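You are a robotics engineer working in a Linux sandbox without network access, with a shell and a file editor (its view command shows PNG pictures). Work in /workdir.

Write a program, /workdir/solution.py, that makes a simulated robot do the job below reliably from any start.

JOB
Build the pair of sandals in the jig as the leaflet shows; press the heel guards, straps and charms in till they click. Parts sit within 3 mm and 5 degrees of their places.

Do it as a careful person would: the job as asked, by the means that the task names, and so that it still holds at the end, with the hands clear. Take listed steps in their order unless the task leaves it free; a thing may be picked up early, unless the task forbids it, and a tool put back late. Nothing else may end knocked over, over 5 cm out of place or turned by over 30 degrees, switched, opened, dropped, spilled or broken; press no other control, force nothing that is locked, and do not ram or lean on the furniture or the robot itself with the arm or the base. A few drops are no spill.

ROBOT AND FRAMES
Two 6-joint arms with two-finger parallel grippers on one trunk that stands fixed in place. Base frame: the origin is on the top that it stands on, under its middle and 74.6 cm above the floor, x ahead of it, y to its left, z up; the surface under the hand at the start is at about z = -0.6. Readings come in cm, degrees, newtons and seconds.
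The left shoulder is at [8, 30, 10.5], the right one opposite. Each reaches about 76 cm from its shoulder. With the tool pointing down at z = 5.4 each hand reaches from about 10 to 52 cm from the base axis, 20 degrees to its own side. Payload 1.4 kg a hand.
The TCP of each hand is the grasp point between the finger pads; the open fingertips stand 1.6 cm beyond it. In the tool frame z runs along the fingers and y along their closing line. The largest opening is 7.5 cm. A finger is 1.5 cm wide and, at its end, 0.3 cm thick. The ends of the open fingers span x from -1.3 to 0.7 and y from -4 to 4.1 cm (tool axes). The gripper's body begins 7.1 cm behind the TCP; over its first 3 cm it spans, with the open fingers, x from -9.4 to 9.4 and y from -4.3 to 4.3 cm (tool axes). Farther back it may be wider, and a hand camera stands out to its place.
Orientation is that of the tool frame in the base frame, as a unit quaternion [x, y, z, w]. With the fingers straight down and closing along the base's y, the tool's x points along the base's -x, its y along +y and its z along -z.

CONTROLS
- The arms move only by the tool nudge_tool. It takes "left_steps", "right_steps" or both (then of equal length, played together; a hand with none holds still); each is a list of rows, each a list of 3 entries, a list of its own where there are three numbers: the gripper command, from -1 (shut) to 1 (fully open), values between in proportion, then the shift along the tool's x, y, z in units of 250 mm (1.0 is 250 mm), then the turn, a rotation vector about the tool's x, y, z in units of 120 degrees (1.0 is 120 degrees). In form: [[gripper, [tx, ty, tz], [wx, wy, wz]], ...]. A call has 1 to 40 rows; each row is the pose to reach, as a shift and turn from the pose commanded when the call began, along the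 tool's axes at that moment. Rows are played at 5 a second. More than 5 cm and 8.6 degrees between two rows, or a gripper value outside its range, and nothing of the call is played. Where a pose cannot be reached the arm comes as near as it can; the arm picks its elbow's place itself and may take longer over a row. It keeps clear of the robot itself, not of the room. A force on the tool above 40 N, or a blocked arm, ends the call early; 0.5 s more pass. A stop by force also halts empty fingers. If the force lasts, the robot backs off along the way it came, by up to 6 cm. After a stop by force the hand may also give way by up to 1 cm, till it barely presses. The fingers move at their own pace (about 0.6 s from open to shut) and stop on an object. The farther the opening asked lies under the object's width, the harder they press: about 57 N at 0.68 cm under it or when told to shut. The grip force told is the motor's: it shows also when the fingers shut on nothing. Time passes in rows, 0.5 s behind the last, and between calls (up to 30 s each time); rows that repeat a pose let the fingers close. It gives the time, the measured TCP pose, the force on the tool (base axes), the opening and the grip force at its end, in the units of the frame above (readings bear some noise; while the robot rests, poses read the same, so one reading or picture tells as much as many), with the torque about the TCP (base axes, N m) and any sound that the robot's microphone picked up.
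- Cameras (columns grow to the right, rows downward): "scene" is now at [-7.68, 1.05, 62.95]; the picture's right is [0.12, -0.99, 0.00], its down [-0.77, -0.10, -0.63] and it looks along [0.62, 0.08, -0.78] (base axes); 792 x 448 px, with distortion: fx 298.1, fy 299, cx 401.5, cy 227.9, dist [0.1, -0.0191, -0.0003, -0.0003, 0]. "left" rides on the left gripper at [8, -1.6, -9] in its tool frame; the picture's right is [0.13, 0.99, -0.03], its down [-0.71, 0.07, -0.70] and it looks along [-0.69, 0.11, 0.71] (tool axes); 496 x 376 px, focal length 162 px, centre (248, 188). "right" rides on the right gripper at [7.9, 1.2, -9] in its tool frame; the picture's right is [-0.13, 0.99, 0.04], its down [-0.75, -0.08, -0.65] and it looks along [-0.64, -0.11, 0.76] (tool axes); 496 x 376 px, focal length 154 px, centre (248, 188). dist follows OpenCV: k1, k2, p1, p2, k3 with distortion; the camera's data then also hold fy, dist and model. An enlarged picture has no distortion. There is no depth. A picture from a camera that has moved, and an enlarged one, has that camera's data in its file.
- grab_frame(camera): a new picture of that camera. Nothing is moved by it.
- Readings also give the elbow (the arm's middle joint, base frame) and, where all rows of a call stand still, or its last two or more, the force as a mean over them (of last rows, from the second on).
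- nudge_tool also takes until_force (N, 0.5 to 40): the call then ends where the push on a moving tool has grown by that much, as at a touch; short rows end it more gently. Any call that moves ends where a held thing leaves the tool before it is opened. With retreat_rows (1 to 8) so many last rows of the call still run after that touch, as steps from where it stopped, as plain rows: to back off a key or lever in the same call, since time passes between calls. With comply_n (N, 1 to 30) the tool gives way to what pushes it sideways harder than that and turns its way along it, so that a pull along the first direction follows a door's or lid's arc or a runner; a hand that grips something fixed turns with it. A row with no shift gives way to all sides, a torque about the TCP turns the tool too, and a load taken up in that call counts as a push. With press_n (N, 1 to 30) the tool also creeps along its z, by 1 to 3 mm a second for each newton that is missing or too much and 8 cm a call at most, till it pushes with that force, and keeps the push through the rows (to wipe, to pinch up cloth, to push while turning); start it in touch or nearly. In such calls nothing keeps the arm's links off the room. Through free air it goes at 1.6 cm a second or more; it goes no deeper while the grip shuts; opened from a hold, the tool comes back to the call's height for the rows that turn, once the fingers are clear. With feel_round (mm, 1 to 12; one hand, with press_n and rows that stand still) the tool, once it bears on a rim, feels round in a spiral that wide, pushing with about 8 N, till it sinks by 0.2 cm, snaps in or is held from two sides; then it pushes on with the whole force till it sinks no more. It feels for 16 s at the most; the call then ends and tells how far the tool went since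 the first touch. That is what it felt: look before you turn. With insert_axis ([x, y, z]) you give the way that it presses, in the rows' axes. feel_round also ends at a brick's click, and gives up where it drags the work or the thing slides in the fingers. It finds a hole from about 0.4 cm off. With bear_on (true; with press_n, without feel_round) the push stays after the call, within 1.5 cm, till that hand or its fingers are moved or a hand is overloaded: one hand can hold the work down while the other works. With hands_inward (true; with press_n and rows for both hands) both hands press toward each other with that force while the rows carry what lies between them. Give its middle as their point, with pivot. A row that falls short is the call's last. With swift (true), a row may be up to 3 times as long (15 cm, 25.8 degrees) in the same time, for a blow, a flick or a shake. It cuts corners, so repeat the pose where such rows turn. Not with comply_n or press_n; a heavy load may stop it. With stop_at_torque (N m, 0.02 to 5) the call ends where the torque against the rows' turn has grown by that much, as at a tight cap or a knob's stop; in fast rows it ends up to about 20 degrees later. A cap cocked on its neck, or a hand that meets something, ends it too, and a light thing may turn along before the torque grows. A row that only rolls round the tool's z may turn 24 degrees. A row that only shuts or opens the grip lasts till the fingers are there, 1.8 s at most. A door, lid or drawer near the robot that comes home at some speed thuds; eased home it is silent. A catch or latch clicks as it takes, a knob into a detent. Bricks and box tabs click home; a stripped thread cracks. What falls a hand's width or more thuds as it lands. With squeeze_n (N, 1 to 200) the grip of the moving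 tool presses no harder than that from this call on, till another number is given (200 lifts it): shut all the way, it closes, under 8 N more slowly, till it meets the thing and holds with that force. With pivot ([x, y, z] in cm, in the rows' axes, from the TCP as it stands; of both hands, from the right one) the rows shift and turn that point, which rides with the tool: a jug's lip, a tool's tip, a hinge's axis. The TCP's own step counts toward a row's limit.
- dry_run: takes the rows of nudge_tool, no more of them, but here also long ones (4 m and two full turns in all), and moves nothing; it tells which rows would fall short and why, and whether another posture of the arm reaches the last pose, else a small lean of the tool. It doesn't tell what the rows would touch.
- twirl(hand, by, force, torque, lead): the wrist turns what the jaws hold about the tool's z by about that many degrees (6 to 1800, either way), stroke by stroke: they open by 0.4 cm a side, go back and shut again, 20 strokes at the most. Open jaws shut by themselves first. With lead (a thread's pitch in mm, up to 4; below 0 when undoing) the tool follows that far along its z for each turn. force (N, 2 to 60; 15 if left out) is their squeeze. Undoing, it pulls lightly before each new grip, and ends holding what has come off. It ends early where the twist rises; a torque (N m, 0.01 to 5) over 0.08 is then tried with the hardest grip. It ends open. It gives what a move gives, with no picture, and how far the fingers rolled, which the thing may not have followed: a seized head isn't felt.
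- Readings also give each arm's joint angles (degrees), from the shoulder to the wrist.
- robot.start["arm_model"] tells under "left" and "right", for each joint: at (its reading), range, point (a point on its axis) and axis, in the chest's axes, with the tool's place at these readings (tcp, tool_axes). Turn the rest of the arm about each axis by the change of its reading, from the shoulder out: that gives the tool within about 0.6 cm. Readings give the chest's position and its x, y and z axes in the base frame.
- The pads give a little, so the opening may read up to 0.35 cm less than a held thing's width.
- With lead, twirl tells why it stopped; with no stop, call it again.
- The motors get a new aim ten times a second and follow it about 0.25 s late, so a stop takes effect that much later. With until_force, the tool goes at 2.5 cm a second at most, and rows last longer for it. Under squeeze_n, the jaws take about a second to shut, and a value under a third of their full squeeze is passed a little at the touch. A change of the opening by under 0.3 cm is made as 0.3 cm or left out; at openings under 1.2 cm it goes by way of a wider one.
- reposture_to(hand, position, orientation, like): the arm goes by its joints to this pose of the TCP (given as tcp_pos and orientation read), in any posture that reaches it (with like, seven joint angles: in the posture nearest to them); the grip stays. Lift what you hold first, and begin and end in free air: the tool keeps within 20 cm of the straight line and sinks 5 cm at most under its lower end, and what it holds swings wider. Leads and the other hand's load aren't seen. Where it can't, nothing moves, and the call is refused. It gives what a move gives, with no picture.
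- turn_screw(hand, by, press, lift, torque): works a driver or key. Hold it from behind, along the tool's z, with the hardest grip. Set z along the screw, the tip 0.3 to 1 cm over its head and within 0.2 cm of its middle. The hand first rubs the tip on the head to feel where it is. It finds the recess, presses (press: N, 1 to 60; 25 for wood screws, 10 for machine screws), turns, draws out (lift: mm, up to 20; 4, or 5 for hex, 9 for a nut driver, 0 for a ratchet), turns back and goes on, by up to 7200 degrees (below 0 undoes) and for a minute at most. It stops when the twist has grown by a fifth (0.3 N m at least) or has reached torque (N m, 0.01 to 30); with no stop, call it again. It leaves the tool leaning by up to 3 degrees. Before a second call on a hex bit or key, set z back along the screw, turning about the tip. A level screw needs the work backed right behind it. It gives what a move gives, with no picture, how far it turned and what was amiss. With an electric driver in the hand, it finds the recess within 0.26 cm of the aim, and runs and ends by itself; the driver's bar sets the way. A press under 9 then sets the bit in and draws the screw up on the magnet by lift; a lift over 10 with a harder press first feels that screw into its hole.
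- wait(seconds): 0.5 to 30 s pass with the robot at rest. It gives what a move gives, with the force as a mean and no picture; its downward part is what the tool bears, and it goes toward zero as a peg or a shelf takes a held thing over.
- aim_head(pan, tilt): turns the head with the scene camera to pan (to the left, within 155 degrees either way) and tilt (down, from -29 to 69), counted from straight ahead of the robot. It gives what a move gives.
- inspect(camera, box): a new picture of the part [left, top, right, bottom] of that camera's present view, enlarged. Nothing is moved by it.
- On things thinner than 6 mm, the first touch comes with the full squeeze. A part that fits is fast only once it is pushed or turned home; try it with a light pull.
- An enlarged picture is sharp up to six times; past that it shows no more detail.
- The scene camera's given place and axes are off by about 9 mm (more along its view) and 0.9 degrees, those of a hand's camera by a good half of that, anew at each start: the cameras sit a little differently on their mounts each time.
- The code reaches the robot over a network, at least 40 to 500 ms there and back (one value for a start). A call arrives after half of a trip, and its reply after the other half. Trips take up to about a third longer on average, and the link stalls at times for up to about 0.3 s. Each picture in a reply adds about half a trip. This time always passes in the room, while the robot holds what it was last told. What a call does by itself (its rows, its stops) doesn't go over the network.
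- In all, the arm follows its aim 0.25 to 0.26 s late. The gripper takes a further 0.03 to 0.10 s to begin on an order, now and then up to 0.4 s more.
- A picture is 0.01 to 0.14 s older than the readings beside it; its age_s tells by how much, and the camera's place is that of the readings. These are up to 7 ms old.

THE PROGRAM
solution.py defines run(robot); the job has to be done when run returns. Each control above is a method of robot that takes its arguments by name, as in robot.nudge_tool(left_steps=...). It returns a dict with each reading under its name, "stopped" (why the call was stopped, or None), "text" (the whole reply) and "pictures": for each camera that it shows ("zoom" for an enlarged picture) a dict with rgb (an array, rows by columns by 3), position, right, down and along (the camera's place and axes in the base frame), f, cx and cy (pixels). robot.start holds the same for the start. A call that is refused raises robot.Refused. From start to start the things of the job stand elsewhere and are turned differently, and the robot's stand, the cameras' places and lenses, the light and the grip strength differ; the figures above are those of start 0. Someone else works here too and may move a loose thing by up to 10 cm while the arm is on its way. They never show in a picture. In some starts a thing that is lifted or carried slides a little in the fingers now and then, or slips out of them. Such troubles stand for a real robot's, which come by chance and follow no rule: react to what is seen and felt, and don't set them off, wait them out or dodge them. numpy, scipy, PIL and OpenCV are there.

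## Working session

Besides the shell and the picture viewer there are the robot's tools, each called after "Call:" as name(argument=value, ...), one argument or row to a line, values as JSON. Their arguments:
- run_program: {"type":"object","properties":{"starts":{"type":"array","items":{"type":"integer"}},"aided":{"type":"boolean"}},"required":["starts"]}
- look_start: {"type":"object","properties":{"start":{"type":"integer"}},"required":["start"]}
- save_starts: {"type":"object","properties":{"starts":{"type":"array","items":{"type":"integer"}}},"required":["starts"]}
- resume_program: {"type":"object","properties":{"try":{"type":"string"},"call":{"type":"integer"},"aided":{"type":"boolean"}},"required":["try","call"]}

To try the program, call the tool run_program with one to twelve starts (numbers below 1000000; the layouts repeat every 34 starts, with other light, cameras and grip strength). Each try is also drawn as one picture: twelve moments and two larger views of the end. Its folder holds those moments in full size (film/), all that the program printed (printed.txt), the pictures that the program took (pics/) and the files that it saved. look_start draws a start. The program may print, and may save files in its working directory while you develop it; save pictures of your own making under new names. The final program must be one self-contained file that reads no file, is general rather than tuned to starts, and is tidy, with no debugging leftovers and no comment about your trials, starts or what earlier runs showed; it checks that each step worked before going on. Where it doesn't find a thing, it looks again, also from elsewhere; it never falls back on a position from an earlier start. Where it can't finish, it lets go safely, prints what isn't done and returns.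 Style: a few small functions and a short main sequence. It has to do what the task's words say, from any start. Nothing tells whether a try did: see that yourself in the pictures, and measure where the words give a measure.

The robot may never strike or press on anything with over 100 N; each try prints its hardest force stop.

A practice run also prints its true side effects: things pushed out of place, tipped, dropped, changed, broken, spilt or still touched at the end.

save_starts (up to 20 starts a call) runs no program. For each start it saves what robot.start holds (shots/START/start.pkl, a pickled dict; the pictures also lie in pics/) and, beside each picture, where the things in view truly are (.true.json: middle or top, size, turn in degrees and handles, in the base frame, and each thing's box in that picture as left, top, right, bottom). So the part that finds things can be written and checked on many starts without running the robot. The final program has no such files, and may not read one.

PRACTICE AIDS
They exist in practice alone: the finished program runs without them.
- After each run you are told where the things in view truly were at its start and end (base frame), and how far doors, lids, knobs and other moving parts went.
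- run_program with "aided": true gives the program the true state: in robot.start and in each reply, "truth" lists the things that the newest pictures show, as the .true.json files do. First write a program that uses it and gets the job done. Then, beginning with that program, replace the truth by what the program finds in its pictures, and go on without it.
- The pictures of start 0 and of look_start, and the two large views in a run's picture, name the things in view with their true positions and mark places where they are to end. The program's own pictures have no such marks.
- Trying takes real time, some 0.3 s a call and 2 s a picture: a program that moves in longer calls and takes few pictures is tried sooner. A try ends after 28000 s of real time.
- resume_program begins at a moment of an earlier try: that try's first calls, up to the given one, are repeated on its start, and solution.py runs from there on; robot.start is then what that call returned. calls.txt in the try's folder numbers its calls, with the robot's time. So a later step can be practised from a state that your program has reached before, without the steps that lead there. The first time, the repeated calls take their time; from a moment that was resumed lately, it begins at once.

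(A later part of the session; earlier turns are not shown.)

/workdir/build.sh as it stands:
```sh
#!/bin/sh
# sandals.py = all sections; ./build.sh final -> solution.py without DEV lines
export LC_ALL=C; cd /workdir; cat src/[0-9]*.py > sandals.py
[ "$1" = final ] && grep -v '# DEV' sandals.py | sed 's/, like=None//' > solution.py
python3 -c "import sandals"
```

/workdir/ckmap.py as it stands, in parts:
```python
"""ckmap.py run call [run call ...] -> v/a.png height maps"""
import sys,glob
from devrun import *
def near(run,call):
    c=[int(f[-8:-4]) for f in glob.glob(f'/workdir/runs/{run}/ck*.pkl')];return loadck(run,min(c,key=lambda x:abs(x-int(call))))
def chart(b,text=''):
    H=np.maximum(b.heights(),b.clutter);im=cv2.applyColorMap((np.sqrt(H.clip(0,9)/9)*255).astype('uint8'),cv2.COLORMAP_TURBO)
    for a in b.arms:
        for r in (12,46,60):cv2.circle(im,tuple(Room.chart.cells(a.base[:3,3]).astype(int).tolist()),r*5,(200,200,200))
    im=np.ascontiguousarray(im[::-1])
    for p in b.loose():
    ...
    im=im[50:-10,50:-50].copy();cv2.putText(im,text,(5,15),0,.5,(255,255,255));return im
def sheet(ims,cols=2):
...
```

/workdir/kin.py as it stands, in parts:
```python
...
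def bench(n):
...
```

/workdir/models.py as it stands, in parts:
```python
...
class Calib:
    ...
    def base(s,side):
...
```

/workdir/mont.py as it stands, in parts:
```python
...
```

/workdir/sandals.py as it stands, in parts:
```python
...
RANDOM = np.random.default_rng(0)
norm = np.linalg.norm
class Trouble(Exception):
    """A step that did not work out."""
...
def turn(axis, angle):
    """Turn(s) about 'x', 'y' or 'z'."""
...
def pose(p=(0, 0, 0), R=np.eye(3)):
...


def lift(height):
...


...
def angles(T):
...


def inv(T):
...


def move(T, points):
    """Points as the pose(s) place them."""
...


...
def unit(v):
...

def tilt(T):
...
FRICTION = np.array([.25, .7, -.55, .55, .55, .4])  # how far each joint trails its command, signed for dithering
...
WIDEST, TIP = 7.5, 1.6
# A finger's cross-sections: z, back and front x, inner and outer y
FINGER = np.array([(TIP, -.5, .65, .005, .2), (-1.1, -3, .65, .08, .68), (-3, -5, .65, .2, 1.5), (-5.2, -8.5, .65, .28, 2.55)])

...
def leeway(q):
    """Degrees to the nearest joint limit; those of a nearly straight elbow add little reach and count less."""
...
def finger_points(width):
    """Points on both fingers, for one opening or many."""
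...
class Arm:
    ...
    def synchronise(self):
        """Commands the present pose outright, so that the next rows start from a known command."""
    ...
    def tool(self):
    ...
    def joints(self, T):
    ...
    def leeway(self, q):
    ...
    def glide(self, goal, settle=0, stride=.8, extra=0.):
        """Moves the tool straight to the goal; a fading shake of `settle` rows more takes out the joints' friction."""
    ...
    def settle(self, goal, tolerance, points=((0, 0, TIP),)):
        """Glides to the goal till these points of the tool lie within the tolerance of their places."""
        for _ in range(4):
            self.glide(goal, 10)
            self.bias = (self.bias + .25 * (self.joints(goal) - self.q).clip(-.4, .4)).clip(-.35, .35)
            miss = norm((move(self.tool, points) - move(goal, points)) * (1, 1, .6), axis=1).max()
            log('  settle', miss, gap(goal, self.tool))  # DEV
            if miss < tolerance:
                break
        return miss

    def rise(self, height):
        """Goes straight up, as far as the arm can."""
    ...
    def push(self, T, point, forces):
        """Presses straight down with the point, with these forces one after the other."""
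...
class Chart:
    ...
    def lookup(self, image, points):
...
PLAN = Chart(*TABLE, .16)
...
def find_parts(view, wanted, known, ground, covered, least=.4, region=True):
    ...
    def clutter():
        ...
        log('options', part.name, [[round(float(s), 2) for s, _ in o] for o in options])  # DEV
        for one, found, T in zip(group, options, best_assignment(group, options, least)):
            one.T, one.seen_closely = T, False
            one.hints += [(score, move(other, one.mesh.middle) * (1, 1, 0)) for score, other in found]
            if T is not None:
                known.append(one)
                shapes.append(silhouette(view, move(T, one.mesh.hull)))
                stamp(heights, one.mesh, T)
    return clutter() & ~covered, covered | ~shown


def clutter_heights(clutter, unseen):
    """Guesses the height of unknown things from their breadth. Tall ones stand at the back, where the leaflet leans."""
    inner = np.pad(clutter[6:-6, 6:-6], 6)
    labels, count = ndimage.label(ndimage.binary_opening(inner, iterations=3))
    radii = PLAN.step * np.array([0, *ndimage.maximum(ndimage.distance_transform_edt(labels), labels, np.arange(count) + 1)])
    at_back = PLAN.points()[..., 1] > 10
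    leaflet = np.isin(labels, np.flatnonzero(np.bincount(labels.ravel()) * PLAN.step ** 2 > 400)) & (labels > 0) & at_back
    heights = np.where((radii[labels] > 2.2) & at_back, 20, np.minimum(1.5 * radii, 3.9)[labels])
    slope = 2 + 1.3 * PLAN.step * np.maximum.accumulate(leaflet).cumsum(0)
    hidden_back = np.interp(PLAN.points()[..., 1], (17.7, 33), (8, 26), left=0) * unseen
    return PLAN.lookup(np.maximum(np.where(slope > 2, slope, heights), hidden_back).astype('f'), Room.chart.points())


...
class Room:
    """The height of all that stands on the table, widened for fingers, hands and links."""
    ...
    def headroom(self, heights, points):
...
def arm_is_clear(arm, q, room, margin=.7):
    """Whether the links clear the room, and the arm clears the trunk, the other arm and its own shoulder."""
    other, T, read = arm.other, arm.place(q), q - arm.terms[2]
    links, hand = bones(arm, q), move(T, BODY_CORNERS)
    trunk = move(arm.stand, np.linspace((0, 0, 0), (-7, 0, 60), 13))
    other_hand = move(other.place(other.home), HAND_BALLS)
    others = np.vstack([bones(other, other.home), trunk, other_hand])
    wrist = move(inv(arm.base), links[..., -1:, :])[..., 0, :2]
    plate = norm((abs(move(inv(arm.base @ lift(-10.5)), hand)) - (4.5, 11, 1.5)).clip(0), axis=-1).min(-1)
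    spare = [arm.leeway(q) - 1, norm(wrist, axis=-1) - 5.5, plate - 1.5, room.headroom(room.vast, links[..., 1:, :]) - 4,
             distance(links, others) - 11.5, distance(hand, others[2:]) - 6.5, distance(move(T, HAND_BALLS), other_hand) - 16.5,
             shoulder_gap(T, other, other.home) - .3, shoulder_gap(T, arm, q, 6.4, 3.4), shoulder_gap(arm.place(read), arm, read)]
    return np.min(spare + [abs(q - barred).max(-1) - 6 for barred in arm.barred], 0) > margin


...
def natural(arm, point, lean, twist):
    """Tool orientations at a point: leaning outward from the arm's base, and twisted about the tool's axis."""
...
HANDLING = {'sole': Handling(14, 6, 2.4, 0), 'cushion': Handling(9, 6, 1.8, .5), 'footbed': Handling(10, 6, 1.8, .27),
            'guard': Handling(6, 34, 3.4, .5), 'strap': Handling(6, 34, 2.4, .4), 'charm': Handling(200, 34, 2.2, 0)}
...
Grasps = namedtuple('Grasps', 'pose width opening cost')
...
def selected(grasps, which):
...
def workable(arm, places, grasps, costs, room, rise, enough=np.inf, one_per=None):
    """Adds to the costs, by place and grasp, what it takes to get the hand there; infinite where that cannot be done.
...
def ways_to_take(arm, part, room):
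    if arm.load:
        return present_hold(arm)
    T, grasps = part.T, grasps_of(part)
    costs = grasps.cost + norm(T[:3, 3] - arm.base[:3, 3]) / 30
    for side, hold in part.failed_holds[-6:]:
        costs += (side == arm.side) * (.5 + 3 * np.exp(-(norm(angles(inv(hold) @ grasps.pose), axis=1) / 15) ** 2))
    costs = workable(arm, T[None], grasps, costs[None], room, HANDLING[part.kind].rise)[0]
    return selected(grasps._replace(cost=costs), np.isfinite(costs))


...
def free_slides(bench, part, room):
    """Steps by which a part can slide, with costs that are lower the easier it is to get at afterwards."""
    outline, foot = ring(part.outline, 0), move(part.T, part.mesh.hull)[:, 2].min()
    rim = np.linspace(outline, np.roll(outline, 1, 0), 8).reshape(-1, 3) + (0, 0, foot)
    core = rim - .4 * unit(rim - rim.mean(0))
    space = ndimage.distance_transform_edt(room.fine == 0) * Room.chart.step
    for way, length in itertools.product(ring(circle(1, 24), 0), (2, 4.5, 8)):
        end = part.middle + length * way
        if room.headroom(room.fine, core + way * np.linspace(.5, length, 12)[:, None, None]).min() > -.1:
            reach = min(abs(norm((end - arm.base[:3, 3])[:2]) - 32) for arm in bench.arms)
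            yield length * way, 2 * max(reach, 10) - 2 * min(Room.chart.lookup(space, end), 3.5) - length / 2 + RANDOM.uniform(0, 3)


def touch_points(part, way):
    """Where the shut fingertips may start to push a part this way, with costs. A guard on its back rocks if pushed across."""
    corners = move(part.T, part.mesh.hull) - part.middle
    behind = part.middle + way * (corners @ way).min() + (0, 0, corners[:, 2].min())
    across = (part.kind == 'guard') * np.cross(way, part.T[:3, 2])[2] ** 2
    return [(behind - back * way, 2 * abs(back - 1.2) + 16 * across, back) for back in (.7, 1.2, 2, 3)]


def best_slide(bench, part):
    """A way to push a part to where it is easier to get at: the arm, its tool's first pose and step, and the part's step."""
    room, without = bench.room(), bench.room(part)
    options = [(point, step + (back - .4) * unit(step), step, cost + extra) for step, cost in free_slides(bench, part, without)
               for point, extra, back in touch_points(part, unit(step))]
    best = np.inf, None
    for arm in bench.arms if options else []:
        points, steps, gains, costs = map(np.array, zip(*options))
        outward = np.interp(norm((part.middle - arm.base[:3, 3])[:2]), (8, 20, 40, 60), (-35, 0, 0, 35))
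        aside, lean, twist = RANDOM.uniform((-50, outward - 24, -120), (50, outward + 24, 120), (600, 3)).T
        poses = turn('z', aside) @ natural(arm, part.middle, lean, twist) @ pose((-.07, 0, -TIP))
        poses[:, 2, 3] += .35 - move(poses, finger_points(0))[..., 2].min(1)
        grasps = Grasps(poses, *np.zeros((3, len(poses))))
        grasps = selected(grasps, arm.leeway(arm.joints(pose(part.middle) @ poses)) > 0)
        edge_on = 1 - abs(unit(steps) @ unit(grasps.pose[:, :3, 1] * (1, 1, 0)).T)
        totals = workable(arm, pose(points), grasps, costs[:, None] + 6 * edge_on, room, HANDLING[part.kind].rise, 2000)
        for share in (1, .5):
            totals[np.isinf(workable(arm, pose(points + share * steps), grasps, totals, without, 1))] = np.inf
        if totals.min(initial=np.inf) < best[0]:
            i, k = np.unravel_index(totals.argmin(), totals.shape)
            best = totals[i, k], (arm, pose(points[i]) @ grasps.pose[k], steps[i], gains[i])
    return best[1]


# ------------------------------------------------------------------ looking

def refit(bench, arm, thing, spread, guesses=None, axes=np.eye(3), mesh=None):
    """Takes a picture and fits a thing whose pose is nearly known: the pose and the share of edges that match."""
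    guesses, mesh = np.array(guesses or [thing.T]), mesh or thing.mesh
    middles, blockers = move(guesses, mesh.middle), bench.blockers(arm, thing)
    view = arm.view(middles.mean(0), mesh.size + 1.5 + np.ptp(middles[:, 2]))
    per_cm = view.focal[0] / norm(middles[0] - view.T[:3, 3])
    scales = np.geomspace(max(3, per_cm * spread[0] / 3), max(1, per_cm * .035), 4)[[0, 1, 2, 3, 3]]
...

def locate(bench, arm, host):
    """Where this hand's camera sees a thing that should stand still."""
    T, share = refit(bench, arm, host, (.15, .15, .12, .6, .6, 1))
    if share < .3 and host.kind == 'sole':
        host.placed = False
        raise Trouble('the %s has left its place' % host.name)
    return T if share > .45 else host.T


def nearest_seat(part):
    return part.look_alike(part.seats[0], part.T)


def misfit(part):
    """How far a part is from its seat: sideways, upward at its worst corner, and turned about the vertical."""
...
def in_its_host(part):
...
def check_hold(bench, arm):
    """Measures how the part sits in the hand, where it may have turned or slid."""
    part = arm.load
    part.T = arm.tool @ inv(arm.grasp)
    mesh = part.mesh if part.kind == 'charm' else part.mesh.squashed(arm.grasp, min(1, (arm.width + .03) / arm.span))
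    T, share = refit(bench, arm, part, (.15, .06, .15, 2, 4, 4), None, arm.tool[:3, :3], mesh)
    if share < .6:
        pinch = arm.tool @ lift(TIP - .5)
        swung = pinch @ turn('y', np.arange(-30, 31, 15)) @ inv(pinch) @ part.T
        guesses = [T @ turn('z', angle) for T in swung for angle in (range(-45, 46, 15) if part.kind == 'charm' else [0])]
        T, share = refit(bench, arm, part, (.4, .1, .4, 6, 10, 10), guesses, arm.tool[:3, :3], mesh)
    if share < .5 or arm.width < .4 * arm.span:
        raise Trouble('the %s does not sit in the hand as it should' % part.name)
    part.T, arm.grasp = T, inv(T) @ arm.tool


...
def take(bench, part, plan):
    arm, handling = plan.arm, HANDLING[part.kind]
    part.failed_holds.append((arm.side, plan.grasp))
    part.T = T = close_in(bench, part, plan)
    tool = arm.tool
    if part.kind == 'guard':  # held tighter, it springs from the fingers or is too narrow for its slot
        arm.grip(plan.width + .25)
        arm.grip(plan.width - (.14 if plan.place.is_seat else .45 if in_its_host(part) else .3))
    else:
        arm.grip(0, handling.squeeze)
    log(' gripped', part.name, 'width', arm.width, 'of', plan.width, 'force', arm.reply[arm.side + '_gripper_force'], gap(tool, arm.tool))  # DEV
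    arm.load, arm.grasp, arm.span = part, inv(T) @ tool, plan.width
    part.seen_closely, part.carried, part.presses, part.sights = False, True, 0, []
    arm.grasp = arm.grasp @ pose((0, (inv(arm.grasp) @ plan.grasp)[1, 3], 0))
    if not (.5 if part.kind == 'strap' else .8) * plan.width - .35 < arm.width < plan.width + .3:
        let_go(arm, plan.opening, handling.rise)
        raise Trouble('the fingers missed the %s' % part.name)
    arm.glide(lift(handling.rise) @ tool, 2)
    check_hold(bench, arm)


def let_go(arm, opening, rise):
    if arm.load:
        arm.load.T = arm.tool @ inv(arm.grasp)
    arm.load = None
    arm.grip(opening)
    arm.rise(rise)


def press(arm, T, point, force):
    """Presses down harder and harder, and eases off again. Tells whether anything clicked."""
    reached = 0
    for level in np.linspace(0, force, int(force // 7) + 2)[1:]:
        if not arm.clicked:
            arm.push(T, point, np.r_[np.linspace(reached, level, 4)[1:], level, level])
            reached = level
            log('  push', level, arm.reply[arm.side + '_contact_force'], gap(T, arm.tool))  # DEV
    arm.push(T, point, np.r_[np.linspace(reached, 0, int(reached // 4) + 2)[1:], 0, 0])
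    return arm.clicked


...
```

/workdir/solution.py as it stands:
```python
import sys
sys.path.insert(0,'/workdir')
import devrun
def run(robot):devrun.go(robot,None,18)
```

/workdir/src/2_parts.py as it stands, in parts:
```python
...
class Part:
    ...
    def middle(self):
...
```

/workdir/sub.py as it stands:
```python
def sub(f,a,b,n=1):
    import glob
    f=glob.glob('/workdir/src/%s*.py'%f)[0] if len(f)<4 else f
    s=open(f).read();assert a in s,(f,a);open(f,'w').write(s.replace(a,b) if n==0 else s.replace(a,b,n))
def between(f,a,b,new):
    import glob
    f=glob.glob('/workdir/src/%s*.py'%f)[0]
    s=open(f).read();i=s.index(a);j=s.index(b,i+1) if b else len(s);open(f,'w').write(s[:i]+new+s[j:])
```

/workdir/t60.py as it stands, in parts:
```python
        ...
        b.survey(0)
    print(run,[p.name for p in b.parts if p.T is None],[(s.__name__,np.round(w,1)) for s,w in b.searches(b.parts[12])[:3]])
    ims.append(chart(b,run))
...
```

View /workdir/v/a.png

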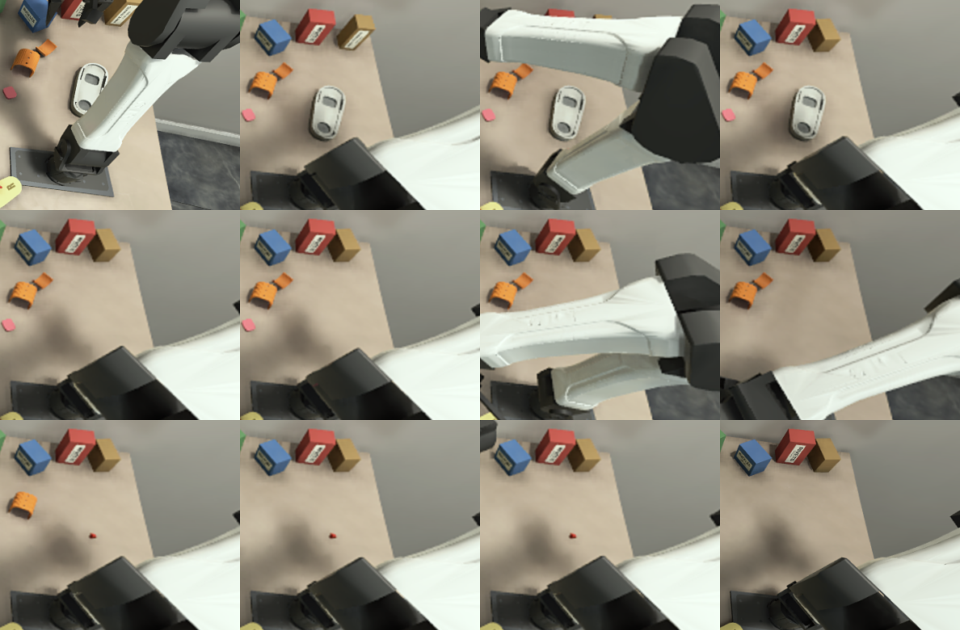

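```bash
cd /workdir && export OPENBLAS_NUM_THREADS=1; cat > e1.py <<'EOF'
from sub import *
sub('4_',"(-5.2, -8.5, .65, .28, 2.55)","(-5.1, -9.5, .65, .28, 2.55)")
sub('4_',"""        for _ in range(4):
            self.glide(goal, 10)
""","""        for tried in range(4):
            if tried == 2 and (abs(self.joints(goal) - self.q) > .4 + abs(FRICTION)).any():
                self.synchronise()
            self.glide(goal, 10)
""")
sub('4_',"""                break
        return miss
""","""                break
""")
sub('5_',"""    at_back = PLAN.points()[..., 1] > 10
    leaflet = np.isin(labels, np.flatnonzero(np.bincount(labels.ravel()) * PLAN.step ** 2 > 400)) & (labels > 0) & at_back
    heights = np.where((radii[labels] > 2.2) & at_back, 20, np.minimum(1.5 * radii, 3.9)[labels])
""","""    areas, y = (np.bincount(labels.ravel()) * PLAN.step ** 2 * (radii > 0))[labels], PLAN.points()[..., 1]
    leaflet, tall = (areas > 400) & (y > 10), (radii[labels] > 2.2) & (y > 10)
    partly_seen = ndimage.binary_dilation((areas > 5) & (y > 24) & ~tall, iterations=12)  # a box may have the table's colour
    heights = np.where(tall | partly_seen, 13, np.minimum(1.5 * radii, 3.9)[labels])
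""")
sub('5_',"np.interp(PLAN.points()[..., 1], (17.7","np.interp(y, (17.7")
sub('8_',"""    for side, hold in part.failed_holds[-6:]:
        costs += (side == arm.side) * (.5 + 3 * np.exp(-(norm(angles(inv(hold) @ grasps.pose), axis=1) / 15) ** 2))
""","""    alike = [norm(angles(inv(hold) @ grasps.pose), axis=1) < 10 for side, hold in part.failed_holds[-8:] if side == arm.side]
    costs += .5 * len(alike) + np.array([0, 3, np.inf])[np.minimum(sum(alike), 2)]
""")
between('8_',"def touch_points(part, way):",None,'''def touch_points(part, way):
    """Where the shut fingertips may start to push a part this way, with costs. A guard on its back rocks if pushed across."""
    corners = move(part.T, part.mesh.hull) - part.middle
    sides = ConvexHull(corners[:, :2]).equations
    *normal, offset = sides[(sides[:, :2] @ way[:2] / sides[:, 2]).argmax()]
    behind = part.middle - way * offset / (way[:2] @ normal) + (0, 0, corners[:, 2].min())
    cost = part.mesh.size * (1 - (way[:2] @ normal) ** 2) + 16 * (part.kind == 'guard') * np.cross(way, part.T[:3, 2])[2] ** 2
    return [(behind - back * way, cost + 2 * abs(back - 1.2), back) for back in (.7, 1.2, 2, 3)]


def pushes(arm, part, slides, room, without):
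    """For each slide that the arm can make, the best way: the cost, the arm, its tool's first pose and step, and the part's step."""
    options = [(point, step + (back - .4) * unit(step), cost + extra) for step, cost in slides for point, extra, back in touch_points(part, unit(step))]
    points, steps, costs = map(np.array, zip(*options))
    outward = np.interp(norm((part.middle - arm.base[:3, 3])[:2]), (8, 20, 40, 60), (-35, 0, 0, 35))
    aside, lean, twist = RANDOM.uniform((-50, outward - 24, -120), (50, outward + 24, 120), (600, 3)).T
    poses = turn('z', aside) @ natural(arm, part.middle, lean, twist) @ pose((-.07, 0, -TIP))
    poses[:, 2, 3] += .35 - move(poses, finger_points(0))[..., 2].min(1)
    grasps = Grasps(poses, *np.zeros((3, len(poses))))
    grasps = selected(grasps, arm.leeway(arm.joints(pose(part.middle) @ poses)) > 0)
    edge_on = 1 - abs(unit(steps) @ unit(grasps.pose[:, :3, 1] * (1, 1, 0)).T)
    overhang = (-unit(steps) @ grasps.pose[:, :3, 2].T).clip(0)  # fingers that lean over a part press it down
    costs = costs[:, None] + 6 * edge_on + 40 / part.mesh.size * overhang ** 2
    totals = workable(arm, pose(points), grasps, costs, room, HANDLING[part.kind].rise, 3000)
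    for share in (1, .5):
        totals[np.isinf(workable(arm, pose(points + share * steps), grasps, totals, without, 1))] = np.inf
    for (gain, _), rows in zip(slides, np.split(np.arange(len(points)), len(slides))):
        if totals[rows].min(initial=np.inf) < np.inf:
            i = rows[totals[rows].min(1).argmin()]
            yield totals[i].min(), arm, pose(points[i]) @ grasps.pose[totals[i].argmin()], steps[i], gain


def best_slide(bench, part):
    """A way to push a part to where it is easier to get at, if possible to where a hand can take it."""
    room, without, moved = bench.room(), bench.room(part), copy.copy(part)
    slides = list(free_slides(bench, part, without))
    ways = sorted((way for arm in bench.arms if slides for way in pushes(arm, part, slides, room, without)), key=lambda way: way[0])
    for way in ways[:12]:
        moved.T = pose(way[-1]) @ part.T
        if any(len(ways_to_take(arm, moved, without).pose) for arm in bench.arms):
            return way[1:]
    return ways[0][1:] if ways else None
''')
between('9_',"def locate(bench, arm, host):","def nearest_seat(",'''def locate(bench, arm, host):
    """Where this hand's camera sees a thing that should stand still."""
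    fits = [refit(bench, arm, host, (.15, .15, .12, .6, .6, 1))]
    if fits[0][1] < .5:
        fits.append(refit(bench, arm, host, (.45, .45, .25, 1, 1, 1.5)))
    T, share = max(fits, key=lambda found: found[1])
    if share < .27 and host.host:
        for part in bench.parts:
            part.placed &= part.kind != 'sole' or part not in (host, host.host)
        raise Trouble('the %s has left its place' % host.name)
    return T if share > .42 else host.T


''')
sub('9_',"""        T, share = refit(bench, arm, part, (.4, .1, .4, 6, 10, 10), guesses, arm.tool[:3, :3], mesh)
""","""        wider = refit(bench, arm, part, (.4, .1, .4, 6, 10, 10), guesses, arm.tool[:3, :3], mesh)
        T, share = wider if wider[1] > share else (T, share)
""")
sub('9_',"""    tool = arm.tool
    if part.kind == 'guard':""","""    tool, inside = arm.tool, in_its_host(part)
    if part.kind == 'guard':""")
sub('9_',".45 if in_its_host(part) else .3))",".45 if inside else .3))")
sub('9_',"""    arm.glide(lift(handling.rise) @ tool, 2)
    check_hold(bench, arm)
""","""    arm.glide(lift(handling.rise) @ tool, 2)
    if inside and part.host is not bench.jig:
        leave_behind(bench, arm, part.host, tool)
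    check_hold(bench, arm)


def leave_behind(bench, arm, host, start):
    \"\"\"Makes sure that a part has come out of its host; if the host has come along, puts both back.\"\"\"
    try:
        locate(bench, arm, host)
    except Trouble:
        arm.glide(start, 4, .3)
        let_go(arm, arm.span + 1, 3)
        raise
""")
sub('9_',"""            arm.push(T, point, np.r_[np.linspace(reached, level, 4)[1:], level, level])
            reached = level
""","""            try:
                arm.push(T, point, np.r_[np.linspace(reached, level, 4)[1:], level, level])
            except Trouble:  # the jolt of a click may stop the arm
                return arm.clicked
            reached = level
""")
EOF
python3 e1.py; ./build.sh; cat > t66.py <<'EOF'
from ckmap import *
np.set_printoptions(precision=1,suppress=True,linewidth=170)
for run,c,i in eval(sys.argv[1]):
    b=near(run,c);p=b.parts[i];p.failed_holds=[];out=[]
    for a in b.arms:a.load=None
    if b.clutter.max()>13:b.clutter[b.clutter==20]=13
    t=time.time()
    for k in range(5):
        if any(len(ways_to_take(a,p,b.room(p)).pose) for a in b.arms):out.append('OK');break
        s=best_slide(b,p)
        if not s:out.append('none');break
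        out.append('%s %s+%s tilt %.0f over %.2f'%(s[0].side[0],p.middle[:2],s[3][:2],180-tilt(s[1]),-unit(s[2])@s[1][:3,2]));p.T=pose(s[3])@p.T
    print(run,p.name,out,'%.0fs'%(time.time()-t),flush=True)
EOF
python3 t66.py "[('050_start171',650,7),('050_start173',420,6),('050_start186',1500,13),('050_start175',650,4),('049_start159',9999,3),('049_start157',9999,15)]"
```

```text
050_start171 right footbed ['none'] 0s
050_start173 left footbed ['l [22.3 21.2]+[ 2.3 -3.9] tilt 55 over 0.75', 'OK'] 0s
050_start186 blue ball charm ['OK'] 0s
050_start175 right round cushion ['r [ 4.9 27.3]+[-0. -8.] tilt 41 over 0.57', 'OK'] 1s
049_start159 left square cushion ['l [ -4.2 -21. ]+[-0.5  1.9] tilt 49 over 0.26', 'r [ -4.7 -19.1]+[ 7.7 -2.1] tilt 32 over 0.43', 'OK'] 6s
049_start157 green diamond charm ['none'] 0s
```

```bash
cd /workdir && export OPENBLAS_NUM_THREADS=1; cat > t67.py <<'EOF'
from ckmap import *
import sandals,inspect
np.set_printoptions(precision=1,suppress=True,linewidth=170)
src=inspect.getsource(arm_is_clear).replace("    return np.min(spare +","    WHY.append(np.array(spare).reshape(len(spare),-1))\n    return np.min(spare +");sandals.WHY=[];exec(src,sandals.__dict__)
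run,c,i=eval(sys.argv[1])
b=near(run,c);p=b.parts[i];p.failed_holds=[];room,wo=b.room(),b.room(p)
sl=list(free_slides(b,p,wo));print(p.middle,[s[:2].round(1).tolist() for s,c in sl])
def why():
    if sandals.WHY:
        W=np.hstack(sandals.WHY);print(' n',W.shape[1],dict(zip('lee wrist plate links linksO handO handH shO shA shR'.split(),(W<.7).sum(1).tolist())),'best',W[:,W.min(0).argmax()]);sandals.WHY.clear()
for a in b.arms:
    print(a.side,a.base[:3,3],len(a.barred),'take',len(ways_to_take(a,p,wo).pose));why()
    if sl:print(len(list(pushes(a,p,sl,room,wo))));why()
EOF
python3 t67.py "('050_start171',650,7)"; python3 t67.py "('049_start157',9999,15)"; python3 mont.py 2 500 1 runs/050_start171/plan0*.png
```

```text
[ 21.9 -30.7   0.4] []
left [-22.8 -29.2  11.1] 0 take 0
 n 348 {'lee': 0, 'wrist': 0, 'plate': 0, 'links': 0, 'linksO': 348, 'handO': 348, 'handH': 0, 'shO': 60, 'shA': 0, 'shR': 0} best [ 9.7 42.2 22.4  9.5 -4.3 -2.5 23.  -0.5 20.2 20.2]
right [ 37.1 -22.6  11.1] 9 take 0
 n 542 {'lee': 0, 'wrist': 0, 'plate': 32, 'links': 0, 'linksO': 310, 'handO': 470, 'handH': 0, 'shO': 0, 'shA': 328, 'shR': 326} best [19.4 10.2 -0.1 12.6  4.1 -0.8 43.3 26.2 -0.7 -0.5]
[-14.5  29.6   0.7] []
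left [-31.8 -22.   10.9] 0 take 0
right [ 28.1 -32.   10.8] 0 take 0
```

View /workdir/v/a.png

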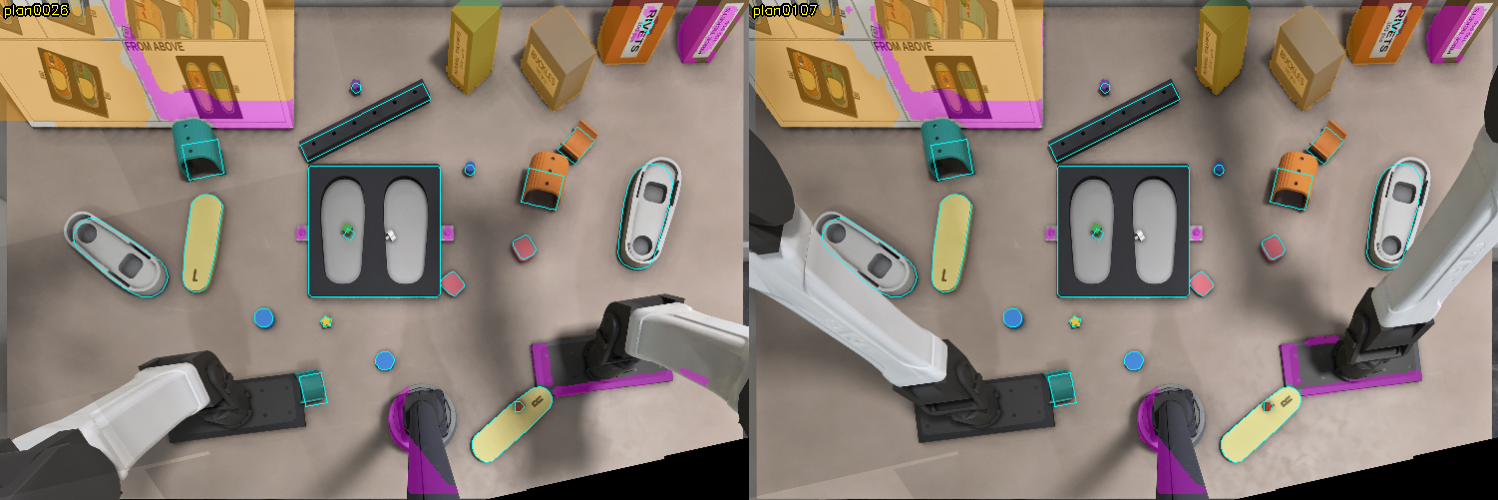

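```bash
cd /workdir && export OPENBLAS_NUM_THREADS=1; cat > e1.py <<'EOF'
from sub import *
sub('5_',"    return clutter() & ~covered, covered | ~shown","    fringe = ndimage.distance_transform_edt(~covered) * PLAN.step < 2.2\n    return clutter() & ~fringe, fringe | ~shown")
sub('8_',"""        if room.headroom(room.fine, core + way * np.linspace(.5, length, 12)[:, None, None]).min() > -.1:
""","""        overlaps = (Room.chart.lookup(room.fine, core + way * np.linspace(0, length, 14)[:, None, None]) > foot + .1).sum(1)
        if np.diff(overlaps).max() <= 0 and overlaps[-1] == 0:
""")
EOF
python3 e1.py; ./build.sh; python3 t66.py "[('050_start171',650,7)]"; python3 t67.py "('050_start171',650,7)"; sed -i 's/b.searches(b.parts\[12\])\[:3\]/[]/' t60.py; python3 t60.py 050_start171 050_start173 050_start175 050_start174
```

```text
050_start171 right footbed ['r [ 21.9 -30.7]+[ 2.1 -7.7] tilt 12 over 0.06', 'OK'] 3s
[ 21.9 -30.7   0.4] [[-1.9, -0.5], [-1.7, -1.0], [-1.4, -1.4], [-3.2, -3.2], [-2.3, -3.9], [-1.2, -4.3], [-2.1, -7.7], [-0.0, -4.5], [-0.0, -8.0], [1.2, -4.3], [2.1, -7.7], [2.3, -3.9], [4.0, -6.9]]
left [-22.8 -29.2  11.1] 0 take 0
 n 348 {'lee': 0, 'wrist': 0, 'plate': 0, 'links': 0, 'linksO': 348, 'handO': 348, 'handH': 0, 'shO': 60, 'shA': 0, 'shR': 0} best [ 9.7 42.2 22.4  9.5 -4.3 -2.5 23.  -0.5 20.2 20.2]
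0
 n 15698 {'lee': 0, 'wrist': 0, 'plate': 0, 'links': 0, 'linksO': 13828, 'handO': 12655, 'handH': 0, 'shO': 4746, 'shA': 0, 'shR': 0} best [19.4 36.9 27.6 11.4  1.9  4.3 19.3  2.2 27.4 25.7]
right [ 37.1 -22.6  11.1] 9 take 0
 n 542 {'lee': 0, 'wrist': 0, 'plate': 32, 'links': 0, 'linksO': 310, 'handO': 470, 'handH': 0, 'shO': 0, 'shA': 328, 'shR': 326} best [19.4 10.2 -0.1 12.6  4.1 -0.8 43.3 26.2 -0.7 -0.5]
7
 n 17164 {'lee': 0, 'wrist': 2, 'plate': 0, 'links': 0, 'linksO': 7806, 'handO': 9598, 'handH': 0, 'shO': 0, 'shA': 4549, 'shR': 6039} best [ 6.2 13.8  5.1 14.4  6.6  4.5 45.5 33.   4.7  4.6]
050_start171 [] []
050_start173 [] []
050_start175 ['white cloud charm'] []
050_start174 ['right round cushion', 'white cloud charm'] []
```

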